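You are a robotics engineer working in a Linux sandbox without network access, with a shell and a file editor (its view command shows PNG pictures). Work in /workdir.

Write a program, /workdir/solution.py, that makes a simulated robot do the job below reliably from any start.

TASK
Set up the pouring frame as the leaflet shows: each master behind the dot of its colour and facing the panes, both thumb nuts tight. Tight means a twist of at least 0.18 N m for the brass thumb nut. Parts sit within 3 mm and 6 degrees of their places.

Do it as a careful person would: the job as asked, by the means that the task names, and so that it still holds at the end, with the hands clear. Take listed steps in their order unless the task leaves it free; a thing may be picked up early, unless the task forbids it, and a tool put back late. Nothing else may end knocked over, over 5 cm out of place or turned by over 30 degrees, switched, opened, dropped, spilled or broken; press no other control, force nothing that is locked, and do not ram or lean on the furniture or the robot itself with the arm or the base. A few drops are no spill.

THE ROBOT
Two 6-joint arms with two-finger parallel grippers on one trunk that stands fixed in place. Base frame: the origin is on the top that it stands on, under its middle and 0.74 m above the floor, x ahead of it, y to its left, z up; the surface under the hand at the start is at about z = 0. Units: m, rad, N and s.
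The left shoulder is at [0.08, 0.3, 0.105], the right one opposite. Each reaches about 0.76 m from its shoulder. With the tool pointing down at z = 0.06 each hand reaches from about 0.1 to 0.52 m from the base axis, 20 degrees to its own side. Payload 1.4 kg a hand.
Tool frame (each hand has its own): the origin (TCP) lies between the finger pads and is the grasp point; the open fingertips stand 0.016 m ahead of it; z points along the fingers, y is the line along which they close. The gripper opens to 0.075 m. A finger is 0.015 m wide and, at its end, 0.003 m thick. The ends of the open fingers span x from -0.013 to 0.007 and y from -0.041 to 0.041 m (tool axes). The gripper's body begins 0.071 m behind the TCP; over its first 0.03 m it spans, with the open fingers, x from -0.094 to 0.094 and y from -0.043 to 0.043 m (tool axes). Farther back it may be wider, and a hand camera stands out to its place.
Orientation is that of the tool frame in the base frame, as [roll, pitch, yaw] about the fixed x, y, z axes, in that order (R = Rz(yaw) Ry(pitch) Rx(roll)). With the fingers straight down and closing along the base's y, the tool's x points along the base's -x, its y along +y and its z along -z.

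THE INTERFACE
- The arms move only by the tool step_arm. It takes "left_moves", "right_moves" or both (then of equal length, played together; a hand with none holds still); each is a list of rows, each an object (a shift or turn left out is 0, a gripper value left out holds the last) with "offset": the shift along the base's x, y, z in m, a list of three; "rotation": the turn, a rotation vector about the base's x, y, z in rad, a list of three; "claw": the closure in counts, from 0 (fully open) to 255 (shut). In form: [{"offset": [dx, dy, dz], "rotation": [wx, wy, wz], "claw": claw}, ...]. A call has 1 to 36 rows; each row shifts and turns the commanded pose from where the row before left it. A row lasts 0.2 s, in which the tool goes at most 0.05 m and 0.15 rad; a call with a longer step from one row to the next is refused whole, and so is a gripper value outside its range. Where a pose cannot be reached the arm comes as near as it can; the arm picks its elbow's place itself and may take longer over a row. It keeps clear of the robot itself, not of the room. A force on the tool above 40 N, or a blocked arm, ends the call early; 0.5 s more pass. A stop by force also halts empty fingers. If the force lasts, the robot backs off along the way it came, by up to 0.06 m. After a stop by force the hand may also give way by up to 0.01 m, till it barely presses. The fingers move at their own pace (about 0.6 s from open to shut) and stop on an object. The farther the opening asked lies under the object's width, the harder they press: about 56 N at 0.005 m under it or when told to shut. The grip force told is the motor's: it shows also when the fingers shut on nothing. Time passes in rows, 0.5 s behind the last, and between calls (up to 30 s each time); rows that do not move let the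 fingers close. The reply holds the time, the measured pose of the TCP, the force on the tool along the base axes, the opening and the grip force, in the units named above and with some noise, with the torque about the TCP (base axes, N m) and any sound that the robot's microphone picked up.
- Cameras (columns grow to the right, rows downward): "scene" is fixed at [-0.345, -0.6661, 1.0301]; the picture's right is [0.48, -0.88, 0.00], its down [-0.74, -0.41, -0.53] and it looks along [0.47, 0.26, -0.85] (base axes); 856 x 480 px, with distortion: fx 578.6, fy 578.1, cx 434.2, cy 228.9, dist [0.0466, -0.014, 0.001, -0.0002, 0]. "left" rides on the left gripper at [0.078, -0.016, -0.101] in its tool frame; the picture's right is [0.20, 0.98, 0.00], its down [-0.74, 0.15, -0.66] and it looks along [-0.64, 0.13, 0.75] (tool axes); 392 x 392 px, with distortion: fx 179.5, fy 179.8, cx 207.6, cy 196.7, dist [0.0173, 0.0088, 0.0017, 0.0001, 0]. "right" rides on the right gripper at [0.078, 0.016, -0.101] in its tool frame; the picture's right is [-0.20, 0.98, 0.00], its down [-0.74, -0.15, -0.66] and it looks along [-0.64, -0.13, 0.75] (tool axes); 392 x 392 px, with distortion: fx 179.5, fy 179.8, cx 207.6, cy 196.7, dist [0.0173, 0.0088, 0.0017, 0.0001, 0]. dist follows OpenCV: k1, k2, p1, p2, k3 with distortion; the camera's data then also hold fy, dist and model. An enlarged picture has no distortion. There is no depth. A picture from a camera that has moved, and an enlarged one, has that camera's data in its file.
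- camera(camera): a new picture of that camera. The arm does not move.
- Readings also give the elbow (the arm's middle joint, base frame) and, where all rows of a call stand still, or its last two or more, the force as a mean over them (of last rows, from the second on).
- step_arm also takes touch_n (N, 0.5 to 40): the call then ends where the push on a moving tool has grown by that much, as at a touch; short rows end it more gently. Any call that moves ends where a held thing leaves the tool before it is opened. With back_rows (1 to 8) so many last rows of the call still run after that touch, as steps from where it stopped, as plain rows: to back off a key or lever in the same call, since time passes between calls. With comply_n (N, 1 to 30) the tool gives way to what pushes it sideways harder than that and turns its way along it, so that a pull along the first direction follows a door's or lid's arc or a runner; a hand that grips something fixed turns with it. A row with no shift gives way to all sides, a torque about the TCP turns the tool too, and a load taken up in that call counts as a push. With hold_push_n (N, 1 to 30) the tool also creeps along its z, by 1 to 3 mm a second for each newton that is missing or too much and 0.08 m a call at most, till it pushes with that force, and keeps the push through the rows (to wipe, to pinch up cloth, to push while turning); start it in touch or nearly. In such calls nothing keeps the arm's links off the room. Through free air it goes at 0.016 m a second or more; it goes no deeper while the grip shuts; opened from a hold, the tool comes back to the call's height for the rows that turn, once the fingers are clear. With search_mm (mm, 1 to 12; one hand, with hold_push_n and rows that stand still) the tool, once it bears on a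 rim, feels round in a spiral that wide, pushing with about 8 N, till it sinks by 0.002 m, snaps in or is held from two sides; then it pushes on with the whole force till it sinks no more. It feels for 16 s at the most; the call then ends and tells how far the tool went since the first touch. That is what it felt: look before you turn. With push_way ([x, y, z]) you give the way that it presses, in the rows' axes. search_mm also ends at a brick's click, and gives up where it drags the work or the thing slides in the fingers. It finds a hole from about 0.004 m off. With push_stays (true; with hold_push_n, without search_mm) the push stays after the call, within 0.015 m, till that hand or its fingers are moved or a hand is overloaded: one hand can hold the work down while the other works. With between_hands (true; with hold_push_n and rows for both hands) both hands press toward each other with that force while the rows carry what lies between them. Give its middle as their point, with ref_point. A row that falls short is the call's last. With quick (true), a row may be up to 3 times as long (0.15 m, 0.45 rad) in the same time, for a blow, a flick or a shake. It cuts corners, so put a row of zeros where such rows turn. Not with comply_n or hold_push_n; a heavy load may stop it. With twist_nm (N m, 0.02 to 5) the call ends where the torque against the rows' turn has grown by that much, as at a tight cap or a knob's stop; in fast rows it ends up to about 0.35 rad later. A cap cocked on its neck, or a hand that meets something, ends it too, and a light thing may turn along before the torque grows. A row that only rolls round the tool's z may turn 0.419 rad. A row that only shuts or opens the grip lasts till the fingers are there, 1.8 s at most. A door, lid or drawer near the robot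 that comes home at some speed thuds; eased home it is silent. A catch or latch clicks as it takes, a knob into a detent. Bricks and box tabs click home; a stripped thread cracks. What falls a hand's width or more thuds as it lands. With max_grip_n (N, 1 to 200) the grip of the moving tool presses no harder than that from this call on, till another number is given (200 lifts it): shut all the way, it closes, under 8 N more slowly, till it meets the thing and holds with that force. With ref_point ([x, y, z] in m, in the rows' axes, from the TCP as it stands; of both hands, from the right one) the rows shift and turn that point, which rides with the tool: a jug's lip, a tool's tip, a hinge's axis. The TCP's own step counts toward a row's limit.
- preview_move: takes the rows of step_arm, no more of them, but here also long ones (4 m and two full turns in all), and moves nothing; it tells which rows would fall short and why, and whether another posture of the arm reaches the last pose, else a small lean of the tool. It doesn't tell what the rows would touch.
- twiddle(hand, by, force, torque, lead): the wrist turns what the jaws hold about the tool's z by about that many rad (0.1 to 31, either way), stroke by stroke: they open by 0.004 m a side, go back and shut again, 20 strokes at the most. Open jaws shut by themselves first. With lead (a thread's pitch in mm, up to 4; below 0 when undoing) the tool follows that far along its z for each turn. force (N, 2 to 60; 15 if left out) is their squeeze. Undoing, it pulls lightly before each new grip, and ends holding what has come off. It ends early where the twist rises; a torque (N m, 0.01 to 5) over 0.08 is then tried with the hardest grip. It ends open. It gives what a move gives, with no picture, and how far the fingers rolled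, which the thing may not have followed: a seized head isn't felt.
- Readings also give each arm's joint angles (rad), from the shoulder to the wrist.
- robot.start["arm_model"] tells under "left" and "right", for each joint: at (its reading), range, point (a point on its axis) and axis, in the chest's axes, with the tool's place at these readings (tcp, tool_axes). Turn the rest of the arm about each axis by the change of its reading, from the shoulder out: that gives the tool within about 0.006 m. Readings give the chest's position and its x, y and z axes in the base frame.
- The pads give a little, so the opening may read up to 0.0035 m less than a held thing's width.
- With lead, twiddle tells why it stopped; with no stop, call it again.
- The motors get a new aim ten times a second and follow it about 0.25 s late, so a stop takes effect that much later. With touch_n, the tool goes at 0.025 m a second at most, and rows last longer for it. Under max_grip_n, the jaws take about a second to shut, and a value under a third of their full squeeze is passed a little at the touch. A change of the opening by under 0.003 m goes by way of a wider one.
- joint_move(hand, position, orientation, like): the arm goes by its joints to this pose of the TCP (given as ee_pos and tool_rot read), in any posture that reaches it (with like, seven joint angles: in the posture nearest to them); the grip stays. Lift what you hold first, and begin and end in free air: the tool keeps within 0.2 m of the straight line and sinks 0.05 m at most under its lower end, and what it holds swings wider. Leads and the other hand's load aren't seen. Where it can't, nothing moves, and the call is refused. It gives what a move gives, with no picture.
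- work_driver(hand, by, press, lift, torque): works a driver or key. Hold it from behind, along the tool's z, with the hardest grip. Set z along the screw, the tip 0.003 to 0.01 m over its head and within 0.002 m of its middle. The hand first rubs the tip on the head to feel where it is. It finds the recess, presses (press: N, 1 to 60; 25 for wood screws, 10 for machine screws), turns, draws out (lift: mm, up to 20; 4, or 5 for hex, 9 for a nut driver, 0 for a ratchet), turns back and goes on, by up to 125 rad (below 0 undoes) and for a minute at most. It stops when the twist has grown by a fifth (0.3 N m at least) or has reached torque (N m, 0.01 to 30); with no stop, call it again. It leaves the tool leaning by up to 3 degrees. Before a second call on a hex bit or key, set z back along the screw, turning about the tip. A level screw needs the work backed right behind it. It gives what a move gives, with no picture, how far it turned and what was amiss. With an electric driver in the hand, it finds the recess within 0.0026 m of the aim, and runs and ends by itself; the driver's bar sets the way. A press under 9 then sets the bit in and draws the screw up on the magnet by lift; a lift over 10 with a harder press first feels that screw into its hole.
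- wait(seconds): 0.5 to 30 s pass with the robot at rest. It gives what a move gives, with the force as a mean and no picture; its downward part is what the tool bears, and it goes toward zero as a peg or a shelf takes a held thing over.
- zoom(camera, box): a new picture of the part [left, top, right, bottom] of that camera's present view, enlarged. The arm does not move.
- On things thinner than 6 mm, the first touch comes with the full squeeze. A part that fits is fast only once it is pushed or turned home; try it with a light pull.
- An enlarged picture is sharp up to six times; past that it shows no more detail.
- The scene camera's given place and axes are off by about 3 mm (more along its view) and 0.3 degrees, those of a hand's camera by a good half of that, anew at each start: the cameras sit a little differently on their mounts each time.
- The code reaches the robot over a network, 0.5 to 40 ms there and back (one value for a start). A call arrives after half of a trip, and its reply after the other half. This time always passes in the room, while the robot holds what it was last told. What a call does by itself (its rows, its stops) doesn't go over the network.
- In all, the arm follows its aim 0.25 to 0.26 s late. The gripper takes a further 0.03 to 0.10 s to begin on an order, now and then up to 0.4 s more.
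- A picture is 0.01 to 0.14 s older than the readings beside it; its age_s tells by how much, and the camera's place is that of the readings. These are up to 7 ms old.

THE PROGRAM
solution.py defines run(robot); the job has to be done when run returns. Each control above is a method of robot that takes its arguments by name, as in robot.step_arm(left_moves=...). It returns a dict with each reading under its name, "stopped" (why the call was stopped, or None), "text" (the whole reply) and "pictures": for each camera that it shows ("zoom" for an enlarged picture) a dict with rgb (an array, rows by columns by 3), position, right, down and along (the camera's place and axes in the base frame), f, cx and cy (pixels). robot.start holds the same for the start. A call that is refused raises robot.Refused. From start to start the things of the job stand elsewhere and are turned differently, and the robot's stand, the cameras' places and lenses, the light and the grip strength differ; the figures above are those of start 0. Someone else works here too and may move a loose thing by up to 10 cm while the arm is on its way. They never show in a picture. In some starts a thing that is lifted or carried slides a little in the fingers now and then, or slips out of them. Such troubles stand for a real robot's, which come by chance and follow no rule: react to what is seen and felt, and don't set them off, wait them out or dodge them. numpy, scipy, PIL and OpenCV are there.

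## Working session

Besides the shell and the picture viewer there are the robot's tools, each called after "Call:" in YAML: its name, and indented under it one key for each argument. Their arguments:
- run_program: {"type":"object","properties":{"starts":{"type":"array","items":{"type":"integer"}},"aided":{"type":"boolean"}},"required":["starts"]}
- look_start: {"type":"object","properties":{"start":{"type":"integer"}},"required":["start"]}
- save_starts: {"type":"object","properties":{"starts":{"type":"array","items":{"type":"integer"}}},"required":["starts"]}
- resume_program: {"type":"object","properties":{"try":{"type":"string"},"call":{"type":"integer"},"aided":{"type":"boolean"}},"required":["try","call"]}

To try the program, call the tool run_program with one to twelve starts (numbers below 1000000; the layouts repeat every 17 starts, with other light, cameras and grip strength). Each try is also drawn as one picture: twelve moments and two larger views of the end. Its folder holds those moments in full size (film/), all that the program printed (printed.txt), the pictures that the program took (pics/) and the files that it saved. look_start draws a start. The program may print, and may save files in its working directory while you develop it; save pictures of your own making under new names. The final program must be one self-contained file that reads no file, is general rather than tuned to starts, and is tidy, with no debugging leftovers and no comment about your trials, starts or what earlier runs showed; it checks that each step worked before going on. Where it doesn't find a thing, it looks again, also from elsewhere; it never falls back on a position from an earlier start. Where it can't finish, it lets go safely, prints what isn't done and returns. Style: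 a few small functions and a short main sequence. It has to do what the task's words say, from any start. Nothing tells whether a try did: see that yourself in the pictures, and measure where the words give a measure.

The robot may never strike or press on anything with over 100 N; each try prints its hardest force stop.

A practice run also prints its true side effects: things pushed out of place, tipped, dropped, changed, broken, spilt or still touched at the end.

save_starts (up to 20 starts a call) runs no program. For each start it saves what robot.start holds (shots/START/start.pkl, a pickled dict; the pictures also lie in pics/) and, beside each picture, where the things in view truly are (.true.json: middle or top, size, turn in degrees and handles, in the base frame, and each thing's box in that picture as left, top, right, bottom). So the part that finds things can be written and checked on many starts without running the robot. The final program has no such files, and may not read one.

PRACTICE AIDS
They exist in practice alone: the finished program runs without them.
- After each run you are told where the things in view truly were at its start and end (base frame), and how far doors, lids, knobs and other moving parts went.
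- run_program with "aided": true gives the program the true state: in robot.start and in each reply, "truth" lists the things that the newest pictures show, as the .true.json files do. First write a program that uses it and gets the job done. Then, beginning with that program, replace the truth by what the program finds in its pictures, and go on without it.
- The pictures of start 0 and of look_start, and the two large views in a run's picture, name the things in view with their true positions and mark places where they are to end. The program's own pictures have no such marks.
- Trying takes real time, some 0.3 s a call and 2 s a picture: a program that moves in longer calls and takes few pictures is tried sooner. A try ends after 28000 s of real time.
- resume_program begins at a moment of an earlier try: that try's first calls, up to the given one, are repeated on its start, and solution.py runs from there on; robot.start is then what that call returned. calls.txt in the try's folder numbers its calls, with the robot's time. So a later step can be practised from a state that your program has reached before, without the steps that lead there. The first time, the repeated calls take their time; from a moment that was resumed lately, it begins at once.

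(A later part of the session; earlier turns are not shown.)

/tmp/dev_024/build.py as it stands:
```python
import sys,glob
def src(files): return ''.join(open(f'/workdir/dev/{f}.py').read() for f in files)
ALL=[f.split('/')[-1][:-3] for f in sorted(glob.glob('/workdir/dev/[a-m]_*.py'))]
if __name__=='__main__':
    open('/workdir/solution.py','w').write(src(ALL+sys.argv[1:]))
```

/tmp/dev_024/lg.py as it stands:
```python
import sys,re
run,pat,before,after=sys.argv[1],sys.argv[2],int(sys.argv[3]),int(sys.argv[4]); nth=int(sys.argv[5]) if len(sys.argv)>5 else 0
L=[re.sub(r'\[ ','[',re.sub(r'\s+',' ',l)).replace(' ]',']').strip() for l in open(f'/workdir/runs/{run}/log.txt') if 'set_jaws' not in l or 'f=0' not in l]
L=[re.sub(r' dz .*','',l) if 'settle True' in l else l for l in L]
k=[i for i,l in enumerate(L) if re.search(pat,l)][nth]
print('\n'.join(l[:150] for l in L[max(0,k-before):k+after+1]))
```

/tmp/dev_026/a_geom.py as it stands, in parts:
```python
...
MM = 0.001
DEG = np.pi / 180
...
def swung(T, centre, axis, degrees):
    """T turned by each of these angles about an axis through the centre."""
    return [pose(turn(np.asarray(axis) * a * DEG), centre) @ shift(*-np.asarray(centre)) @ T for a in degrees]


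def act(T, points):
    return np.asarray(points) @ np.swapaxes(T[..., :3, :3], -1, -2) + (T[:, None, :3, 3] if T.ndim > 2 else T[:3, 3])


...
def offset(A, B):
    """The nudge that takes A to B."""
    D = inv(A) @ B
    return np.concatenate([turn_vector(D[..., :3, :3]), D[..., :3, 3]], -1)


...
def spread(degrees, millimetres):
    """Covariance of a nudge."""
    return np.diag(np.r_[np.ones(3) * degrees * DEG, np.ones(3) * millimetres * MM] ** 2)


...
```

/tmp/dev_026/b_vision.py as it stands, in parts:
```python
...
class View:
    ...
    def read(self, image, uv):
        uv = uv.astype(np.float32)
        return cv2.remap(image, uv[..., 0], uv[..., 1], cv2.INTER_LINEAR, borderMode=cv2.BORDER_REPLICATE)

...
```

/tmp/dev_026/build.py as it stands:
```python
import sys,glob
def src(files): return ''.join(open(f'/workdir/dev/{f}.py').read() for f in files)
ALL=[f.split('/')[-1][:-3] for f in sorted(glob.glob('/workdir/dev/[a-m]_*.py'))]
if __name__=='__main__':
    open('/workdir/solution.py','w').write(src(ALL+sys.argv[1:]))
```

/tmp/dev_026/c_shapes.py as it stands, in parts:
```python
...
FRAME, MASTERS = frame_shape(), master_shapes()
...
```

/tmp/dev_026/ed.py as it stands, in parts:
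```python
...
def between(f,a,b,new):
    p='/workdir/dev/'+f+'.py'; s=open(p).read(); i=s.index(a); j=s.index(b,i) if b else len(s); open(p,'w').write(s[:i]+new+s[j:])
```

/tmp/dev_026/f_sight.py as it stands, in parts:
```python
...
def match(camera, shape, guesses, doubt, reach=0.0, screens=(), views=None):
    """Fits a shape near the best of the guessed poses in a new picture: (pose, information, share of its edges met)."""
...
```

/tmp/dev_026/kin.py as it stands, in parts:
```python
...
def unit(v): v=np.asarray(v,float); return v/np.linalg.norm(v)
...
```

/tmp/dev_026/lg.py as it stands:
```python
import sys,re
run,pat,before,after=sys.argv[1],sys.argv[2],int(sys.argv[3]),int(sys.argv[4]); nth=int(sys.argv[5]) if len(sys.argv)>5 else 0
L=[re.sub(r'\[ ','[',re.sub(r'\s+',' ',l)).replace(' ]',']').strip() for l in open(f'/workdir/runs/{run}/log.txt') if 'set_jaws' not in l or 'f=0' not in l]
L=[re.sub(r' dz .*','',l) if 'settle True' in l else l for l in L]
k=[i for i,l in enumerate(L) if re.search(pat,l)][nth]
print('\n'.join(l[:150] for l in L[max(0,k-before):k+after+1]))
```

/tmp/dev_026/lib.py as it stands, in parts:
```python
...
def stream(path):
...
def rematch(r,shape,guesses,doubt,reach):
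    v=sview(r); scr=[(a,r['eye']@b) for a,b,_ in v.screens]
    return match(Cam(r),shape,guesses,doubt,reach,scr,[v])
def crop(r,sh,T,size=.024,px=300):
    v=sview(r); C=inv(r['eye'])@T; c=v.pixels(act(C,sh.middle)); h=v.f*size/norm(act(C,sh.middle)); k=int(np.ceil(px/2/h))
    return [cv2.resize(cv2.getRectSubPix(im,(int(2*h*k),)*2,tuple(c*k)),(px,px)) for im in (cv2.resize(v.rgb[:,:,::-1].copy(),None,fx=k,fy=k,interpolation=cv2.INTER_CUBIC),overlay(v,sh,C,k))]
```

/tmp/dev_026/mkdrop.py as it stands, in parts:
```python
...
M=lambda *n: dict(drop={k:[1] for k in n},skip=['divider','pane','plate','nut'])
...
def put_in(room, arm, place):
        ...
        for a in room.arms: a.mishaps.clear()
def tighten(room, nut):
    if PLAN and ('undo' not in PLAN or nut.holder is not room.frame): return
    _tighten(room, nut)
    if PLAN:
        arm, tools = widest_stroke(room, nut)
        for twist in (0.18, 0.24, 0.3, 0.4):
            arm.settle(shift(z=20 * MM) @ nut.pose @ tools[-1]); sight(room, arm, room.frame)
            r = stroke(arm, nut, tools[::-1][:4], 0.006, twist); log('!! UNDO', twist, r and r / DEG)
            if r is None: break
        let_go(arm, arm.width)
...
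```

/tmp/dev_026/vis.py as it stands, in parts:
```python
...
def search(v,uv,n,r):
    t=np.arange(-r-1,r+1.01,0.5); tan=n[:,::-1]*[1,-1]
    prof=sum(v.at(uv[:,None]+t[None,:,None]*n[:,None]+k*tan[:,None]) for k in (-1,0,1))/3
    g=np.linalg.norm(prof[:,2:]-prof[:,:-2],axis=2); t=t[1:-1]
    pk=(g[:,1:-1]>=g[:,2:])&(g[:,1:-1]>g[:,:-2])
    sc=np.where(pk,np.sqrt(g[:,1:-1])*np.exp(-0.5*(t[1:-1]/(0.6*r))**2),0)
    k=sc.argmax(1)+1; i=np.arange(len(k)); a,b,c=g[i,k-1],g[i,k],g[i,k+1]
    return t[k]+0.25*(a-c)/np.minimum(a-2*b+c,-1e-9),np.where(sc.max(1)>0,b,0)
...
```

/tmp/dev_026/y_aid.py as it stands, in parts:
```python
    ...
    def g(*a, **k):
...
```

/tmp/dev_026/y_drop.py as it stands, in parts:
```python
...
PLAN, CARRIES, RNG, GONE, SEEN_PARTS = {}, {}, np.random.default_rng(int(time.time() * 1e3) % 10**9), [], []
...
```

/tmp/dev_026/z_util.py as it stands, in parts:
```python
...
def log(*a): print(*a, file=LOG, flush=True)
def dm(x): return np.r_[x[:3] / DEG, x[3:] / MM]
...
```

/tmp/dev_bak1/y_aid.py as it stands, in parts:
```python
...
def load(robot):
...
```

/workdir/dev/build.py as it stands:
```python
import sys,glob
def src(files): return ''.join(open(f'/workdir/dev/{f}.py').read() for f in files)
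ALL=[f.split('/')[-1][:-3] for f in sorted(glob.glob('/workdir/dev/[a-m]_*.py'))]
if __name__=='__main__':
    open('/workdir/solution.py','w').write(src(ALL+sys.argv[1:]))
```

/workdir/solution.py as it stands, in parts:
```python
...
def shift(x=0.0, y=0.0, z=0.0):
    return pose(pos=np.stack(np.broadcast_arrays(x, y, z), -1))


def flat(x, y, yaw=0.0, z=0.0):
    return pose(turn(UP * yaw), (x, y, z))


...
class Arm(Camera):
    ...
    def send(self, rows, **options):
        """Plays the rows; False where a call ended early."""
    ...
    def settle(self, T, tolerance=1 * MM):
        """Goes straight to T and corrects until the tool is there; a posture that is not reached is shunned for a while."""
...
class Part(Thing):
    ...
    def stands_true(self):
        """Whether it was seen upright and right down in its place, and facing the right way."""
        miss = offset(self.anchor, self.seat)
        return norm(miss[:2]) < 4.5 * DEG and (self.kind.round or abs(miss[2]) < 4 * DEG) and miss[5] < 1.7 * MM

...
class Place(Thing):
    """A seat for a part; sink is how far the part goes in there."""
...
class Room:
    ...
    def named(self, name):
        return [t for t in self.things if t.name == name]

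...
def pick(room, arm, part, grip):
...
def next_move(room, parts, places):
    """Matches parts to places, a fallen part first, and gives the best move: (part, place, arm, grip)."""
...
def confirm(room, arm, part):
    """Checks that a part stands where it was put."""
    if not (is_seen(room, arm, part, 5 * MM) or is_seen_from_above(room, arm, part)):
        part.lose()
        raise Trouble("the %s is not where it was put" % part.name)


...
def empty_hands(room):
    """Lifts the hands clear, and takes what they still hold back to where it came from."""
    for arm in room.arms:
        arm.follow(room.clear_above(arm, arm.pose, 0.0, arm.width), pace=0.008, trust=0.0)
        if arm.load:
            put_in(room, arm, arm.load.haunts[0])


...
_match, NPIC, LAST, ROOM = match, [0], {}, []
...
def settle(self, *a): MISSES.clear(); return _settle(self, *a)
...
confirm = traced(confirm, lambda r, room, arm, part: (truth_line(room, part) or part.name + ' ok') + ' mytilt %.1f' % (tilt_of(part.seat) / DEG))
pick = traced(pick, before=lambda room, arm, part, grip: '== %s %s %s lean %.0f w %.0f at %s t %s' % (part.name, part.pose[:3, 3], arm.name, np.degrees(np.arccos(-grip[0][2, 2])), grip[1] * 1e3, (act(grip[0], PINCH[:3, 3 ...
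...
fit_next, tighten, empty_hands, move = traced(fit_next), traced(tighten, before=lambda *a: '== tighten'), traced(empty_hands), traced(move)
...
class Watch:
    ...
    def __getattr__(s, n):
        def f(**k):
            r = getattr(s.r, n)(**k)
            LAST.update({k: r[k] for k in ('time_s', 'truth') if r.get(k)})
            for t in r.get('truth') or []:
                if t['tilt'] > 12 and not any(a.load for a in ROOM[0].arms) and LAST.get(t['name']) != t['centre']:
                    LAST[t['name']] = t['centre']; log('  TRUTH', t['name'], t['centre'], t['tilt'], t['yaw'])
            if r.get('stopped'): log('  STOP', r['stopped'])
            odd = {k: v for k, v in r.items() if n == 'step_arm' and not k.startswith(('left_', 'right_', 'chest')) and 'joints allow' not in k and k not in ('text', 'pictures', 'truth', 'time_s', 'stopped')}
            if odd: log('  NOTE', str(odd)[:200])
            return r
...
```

```bash
cd /workdir; cat > dev/tl0.py <<'EOF'
exec(open('/workdir/dev/lib.py').read())
import re
cases=[]
for d in sorted(glob.glob('runs/02[46]_*')):
    L=open(d+'/log.txt').read().split('\n'); want={}
    for i,l in enumerate(L):
        m=re.match(r'\s+confirm (gold|silver|copper|teal) .* tilt (\d+) span.* at \[\s*(\S+)',l)
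        if m and abs(float(m[3]))<4:
            n=int(re.match(r'\s+#(\d+)',L[i-1])[1]); want[n]=(d[5:],m[1],int(m[2]))
    for r in stream(d+'/matches.pkl'):
        if r['n'] in want: cases.append((*want[r['n']],r))
pickle.dump(cases,open('/tmp/tl.pkl','wb')); print(len(cases))
EOF
python3 dev/tl0.py; cat > dev/tl1.py <<'EOF'
exec(open('/workdir/dev/lib.py').read())
cases=pickle.load(open('/tmp/tl.pkl','rb')); R=[]
for run,name,tilt,r in cases:
    sh=MASTERS[name]; g=r['guess'][0]; row=[tilt,norm(offset(g,r['T'])[:2])/DEG]
    for doubt,multi in ((spread((5,5,5),.5),0),(spread((5,5,5),(.4,.4,.3)),1),(spread((8,8,5),(.3,.3,.3)),1)):
        starts=[g]+[T for ax in (g[:3,0],g[:3,1]) for T in swung(g,g[:3,3],ax,(-5,5))]*multi
        T,_,met=rematch(r,sh,starts,doubt,4*MM); row+=[norm(offset(g,T)[:2])/DEG]
    R.append(row)
    if tilt>=2: print(run,name,np.round(row,1),'%.2f'%met)
R=np.array(R); U=R[R[:,0]<=1]; print('upright',len(U),'max',np.sort(U,0)[-3:].round(1),'mean',U.mean(0).round(1))
EOF
python3 dev/tl1.py
```

```text
68
024_start11 gold [6.  1.4 1.6 1.9 1.8] 0.89
024_start11 copper [4.  3.7 4.1 3.9 3.9] 0.75
024_start16 copper [4.  6.5 5.7 8.1 8.3] 0.70
024_start16 copper [5.  4.  4.1 4.2 4.1] 0.70
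024_start16 teal [5.  3.4 4.2 4.7 4.5] 0.80
024_start9 copper [4.  1.3 1.8 1.6 1.9] 0.72
026_start72 copper [5.  4.7 5.  4.9 4.6] 0.66
026_start72 teal [4.  3.6 3.7 3.8 3.7] 0.92
026_start74 teal [6.  3.7 4.3 4.2 4. ] 0.89
026_start76 silver [5.  5.  5.2 5.3 5. ] 0.63
026_start78 copper [6.  4.7 4.9 4.8 4.7] 0.61
026_start78 copper [2.  1.9 1.9 1.9 1.8] 0.59
026_start81 gold [3.  3.1 3.2 3.1 3.1] 0.93
026_start81 copper [5.  4.8 5.5 5.3 4.8] 0.58
026_start81 copper [5.  5.4 5.6 5.5 5.4] 0.69
026_start82 silver [4.  5.  5.3 5.5 5.6] 0.77
026_start82 silver [3.  2.2 6.2 2.4 2.3] 0.80
026_start82 copper [5.  4.2 4.3 4.3 4.3] 0.63
026_start84 copper [5.  4.  4.1 4.1 4.1] 0.68
upright 49 max [[0.  2.3 2.5 3.7 3.8]
 [1.  3.3 3.6 3.8 4. ]
 [1.  3.4 3.7 3.8 4.2]] mean [0.  1.2 1.4 1.5 1.6]
```

```bash
cd /workdir; cat > dev/tl2.py <<'EOF'
exec(open('/workdir/dev/lib.py').read())
cases=pickle.load(open('/tmp/tl.pkl','rb')); ims=[]
for run,name,tilt,r in cases:
    my=norm(offset(r['guess'][0],r['T'])[:2])/DEG
    if tilt-my>1.9 or my-tilt>2.2:
        print(run,name,tilt,dm(offset(r['guess'][0],r['T'])).round(1),'view',unit(act(inv(r['T']),r['eye'][:3,3])).round(2)); ims.append(np.vstack(crop(r,MASTERS[name],r['T'],.03,260)))
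cv2.imwrite('dev/v/a.jpg',np.hstack(ims))
EOF
python3 dev/tl2.py; grep "confirm gold" runs/024_start11/log.txt | cut -c1-130;  grep "confirm copper" runs/024_start9/log.txt | cut -c1-130; python3 dev/lg.py 026_start81 'confirm copper' 9 0 | cut -c1-130; python3 dev/lg.py 026_start84 'confirm copper' 9 0 | cut -c1-130
```

```text
024_start11 gold 6 [-1.4 -0.1  0.5 -0.2  0.1  0.3] view [ 0.1  -0.53  0.84]
024_start16 gold 0 [-0.1  2.3  1.1  0.3 -0.1 -1. ] view [0.93 0.1  0.34]
024_start16 copper 4 [-1.9  6.2  4.1 -0.  -0.9 -0.8] view [ 0.88 -0.18  0.44]
024_start9 copper 4 [-0.7 -1.1  5.2 -0.3 -0.5 -0.5] view [ 0.95 -0.21  0.24]
026_start74 gold 0 [ 3.3 -0.2  1.  -0.6 -0.2 -0.1] view [-0.08 -0.5   0.86]
026_start74 teal 6 [ 0.6 -3.7  1.  -0.2 -0.   0. ] view [-0.03 -0.47  0.88]
026_start79 silver 0 [-3.4  0.4  0.5  0.   0.1  0.1] view [ 0.09 -0.56  0.83]
  confirm gold true-believed [ 0.17 -0.28  0.91] tilt 4 span 42/40.3 at [ -58. -170.   24.] mytilt 3.3
  confirm gold true-believed [-0.13 -0.34 -0.41] tilt 6 span 42/40.3 at [ 0. 24. 42.] mytilt 1.4
  confirm copper true-believed [-0.1   2.07  0.69] tilt 86 span 17/10.3 at [-212.  -65.    3.] mytilt 86.9
  confirm copper true-believed [-0.11 -0.33  1.  ] tilt 4 span 49/47.1 at [  1. -25.  45.] mytilt 1.3
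  confirm copper true-believed [-0.48 -0.31  0.37] tilt 0 span 47/47.1 at [  0. -25.  46.] mytilt 0.8
#162 right FRAME met 0.95 [0.1 0. -0.1 0.3 -0.6 0.] at [289. -234. 17.]
#163 right copper met 0.81 [-1.1 0.2 -0.1 0.5 -0.6 -0.2] at [288. -258. 72.]
locate_load copper true-believed [-0.48 0.37 1.89] tilt 0 span 47/47.0 at [1. -24. 63.]
settle True t=530 miss [0. 0.1 0.2 0.2 0.2 -0.]
push lag [0.93 -0.39 1.11] on frame [0.9 -25.19 26.36]
push lag [1.48 0.47 2.48] on frame [1.31 -24.28 20.47]
push lag [1.58 -0.33 2.48] on frame [1.53 -25.02 20.48]
#164 right FRAME met 0.95 [0. 0. -0. 0.3 -0.3 -0.] at [289. -233. 17.]
#165 right copper met 0.64 [2.4 -4.2 0.8 0.1 0.1 -0.] at [285. -260. 55.]
confirm copper true-believed [0.01 0.27 0.59] tilt 5 span 49/47.3 at [-2. -26. 45.] mytilt 4.8
#151 left FRAME met 0.93 [-0.1 0.2 0.2 -0.6 0.5 0.2] at [295. 166. 18.]
#152 left copper met 0.75 [-0.1 -0.4 0. 0.7 0.2 0.4] at [296. 140. 73.]
locate_load copper true-believed [-0.21 0.29 0.87] tilt 1 span 47/47.0 at [0. -25. 63.]
settle True t=656 miss [0.2 0. -0. 0.2 -0.2 -0.4]
push lag [0.63 -0.32 1.8] on frame [0.82 -25.42 26.56]
push lag [0.66 -0.48 3.26] on frame [0.82 -25.58 21.2]
push lag [0.66 -0.48 3.26] on frame [0.82 -25.58 21.2]
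#153 left FRAME met 0.94 [-0. 0.2 0.2 -0.6 -0. 0.2] at [295. 166. 18.]
#154 left copper met 0.66 [-1.6 3.6 0.1 -0. 0.1 0.] at [298. 141. 55.]
confirm copper true-believed [0.47 0.24 0.55] tilt 5 span 49/47.2 at [1. -24. 45.] mytilt 4.0
```

View /workdir/dev/v/a.jpg

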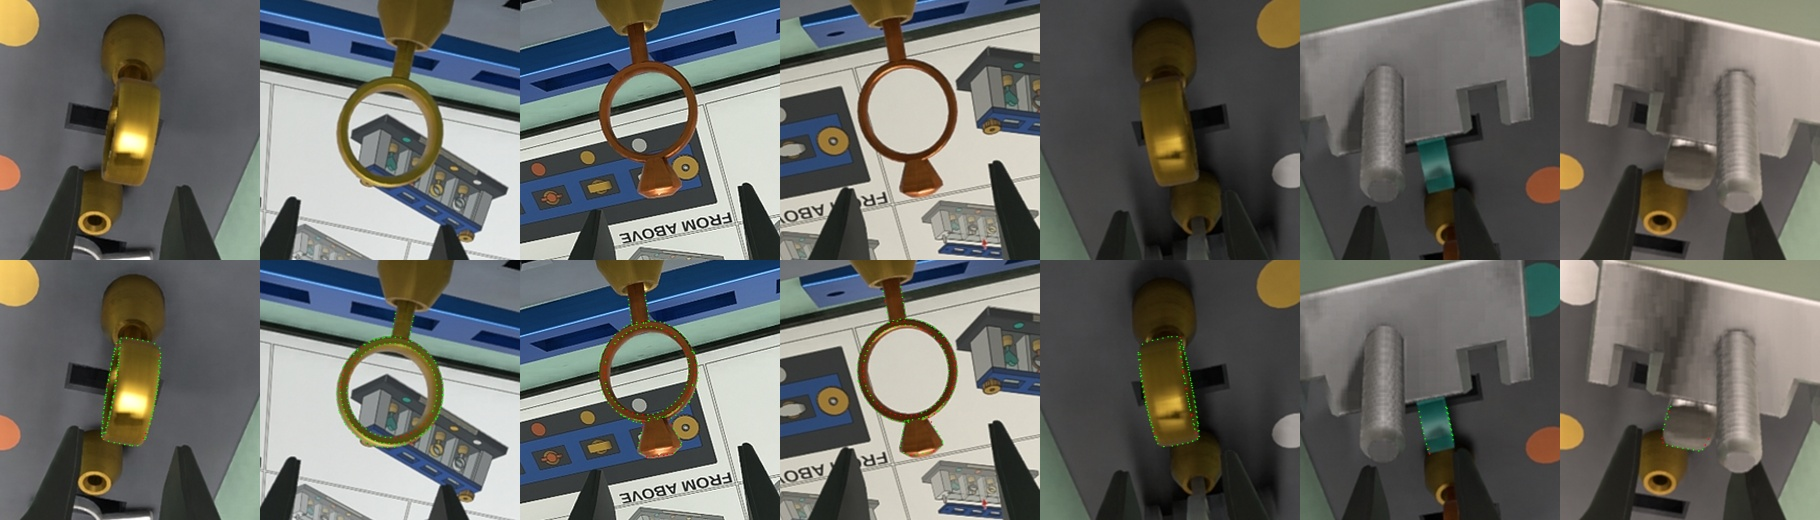

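```bash
cd /workdir; python3 - <<'EOF'
import re,glob,numpy as np
R=[]
V=lambda s:np.array(s.split(),float)
for d in sorted(glob.glob('runs/02[2-6]_*/log.txt')):
    last=None
    for l in open(d):
        m=re.match(r'== (\w+) .* lean (\d+) w (\d+)',l)
        if m: g=(m[1],int(m[3])); n=0
        m=re.search(r'locate_load \w+ true-believed \[(.*?)\] tilt (\d+)',l)
        if m: tb=V(m[1]); t0=int(m[2])
        m=re.search(r'push lag \[(.*?)\] on frame \[(.*?)\]',l)
        if m: last=V(m[2]); lag=V(m[1]); n+=1
        m=re.match(r'\s+confirm (gold|silver|copper|teal) .* tilt (\d+) span.* at \[\s*(\S+)',l)
        if m and abs(float(m[3]))<4 and n<=4:
            dy=last[1]-min((75,25,-25,-75),key=lambda y:abs(y-last[1]))
            R.append((g,np.hypot(last[0],dy),np.hypot(last[0]+tb[0],dy+tb[1]),last[2]-22,lag[2],t0,int(m[2])))
A=np.array([r[1:] for r in R]); lean=A[:,-1]>=3; print(len(A),lean.mean())
for g in sorted({r[0] for r in R}):
    k=np.array([r[0]==g for r in R]); print(g,k.sum(),lean[k].sum())
for c,n in enumerate(['believed off','true off','dz','lag','tilt before']):
    o=A[:,c].argsort(); print(n,[('%.1f'%A[k,c].mean(),'%.2f'%lean[k].mean()) for k in np.array_split(o,4)])
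print(np.bincount(A[:,-1].astype(int)))
EOF
```

```text
96 0.23958333333333334
('copper', 10) 1 0
('copper', 22) 28 11
('gold', 9) 18 2
('gold', 23) 4 1
('silver', 11) 23 5
('teal', 6) 22 4
believed off [('0.3', '0.17'), ('0.6', '0.21'), ('0.9', '0.29'), ('1.3', '0.29')]
true off [('0.3', '0.17'), ('0.7', '0.17'), ('1.1', '0.29'), ('1.6', '0.33')]
dz [('-1.3', '0.21'), ('-0.8', '0.33'), ('-0.2', '0.25'), ('0.5', '0.17')]
lag [('2.7', '0.21'), ('3.2', '0.33'), ('3.7', '0.29'), ('4.5', '0.12')]
tilt before [('0.0', '0.17'), ('0.7', '0.29'), ('1.0', '0.17'), ('2.6', '0.33')]
[69  3  1  3  5 10  5]
```

```bash
cd /workdir; cat > /tmp/e.py <<'EOF'
import sys; sys.path.insert(0,'/workdir/dev'); from ed import *
sub('f_sight','norm(miss[:2]) < 4.5 * DEG','norm(miss[:2]) < 3.5 * DEG')
between('mkdrop','P={','L=[','''LN=dict(drop={},skip=['divider','pane','plate','nut'],lean=1)
P={4:LN,6:LN,10:LN,13:LN,14:LN,2:LN,0:D,12:D,8:F,11:M('silver','gold','teal'),9:M('silver','copper','teal'),16:M('silver','gold','copper')}
''')
sub('mkdrop','''def tighten(room, nut):
''','''    if 'lean' in PLAN:
        for k in range(60):
            part = room.named(('copper', 'silver', 'copper', 'teal', 'gold')[k % 5])[0]; VAR[0] = k % 4
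            if LAST['time_s'] > 1650: break
            if part.holder is not room.frame: continue
            try:
                place = Place(room.frame, shift(*part.anchor[:3, 3].round(3)), part.kind.sink); part.anchor = part.seat
                part, place, arm, grip = next_move(room, [part], [place]); pick(room, arm, part, grip); put_in(room, arm, place); confirm(room, arm, part)
            except Trouble as e:
                log('!! LEAN TEST', e); empty_hands(room)
VAR, _release = [0], release
def release(arm, place, yaw=0.0):
    if arm.load.name in MASTERS and place.holder:
        log('  VARIANT', VAR[0])
        if VAR[0] & 1: arm.settle(place.pose @ flat(0, 0, yaw) @ inv(arm.load.seat), 0.7 * MM)
        if VAR[0] & 2:
            arm.send([{}] * 2, max_grip_n=15); arm.send([{}] * 2, max_grip_n=3)
            part, arm.load = arm.load, None
            arm.send([{'claw': int(255 * (1 - (arm.width + .006) / .075))}]); arm.send([{}], max_grip_n=200); arm.load = part; arm.width -= .006
    _release(arm, place, yaw)
def tighten(room, nut):
''')
sub('y_aid','''            if r.get('stopped'):''','''                if 'master' in t['name'] and 'board' not in t['name'] and t['centre'][2] > .04 and not any(a.load and a.load.name in MASTERS for a in ROOM[0].arms) and abs(LAST.get('tilt' + t['name'], -9) - t['tilt']) > 1:
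                    LAST['tilt' + t['name']] = t['tilt']; log('  LEANS', t['name'], t['tilt'], 't', LAST.get('time_s'))
            if r.get('stopped'):''')
sub('y_aid',"LAST.get(t['name']) != t['centre']:\n                    LAST[t['name']] = t['centre'];","str(t['centre']) not in LAST:\n                    LAST[str(t['centre'])] = 1;")
EOF
python3 /tmp/e.py && python3 dev/mkdrop.py && python3 dev/build.py z_util y_aid y_drop && python3 -c "
import ast; ast.parse(open('solution.py').read())"
```

```text
(no output)
```

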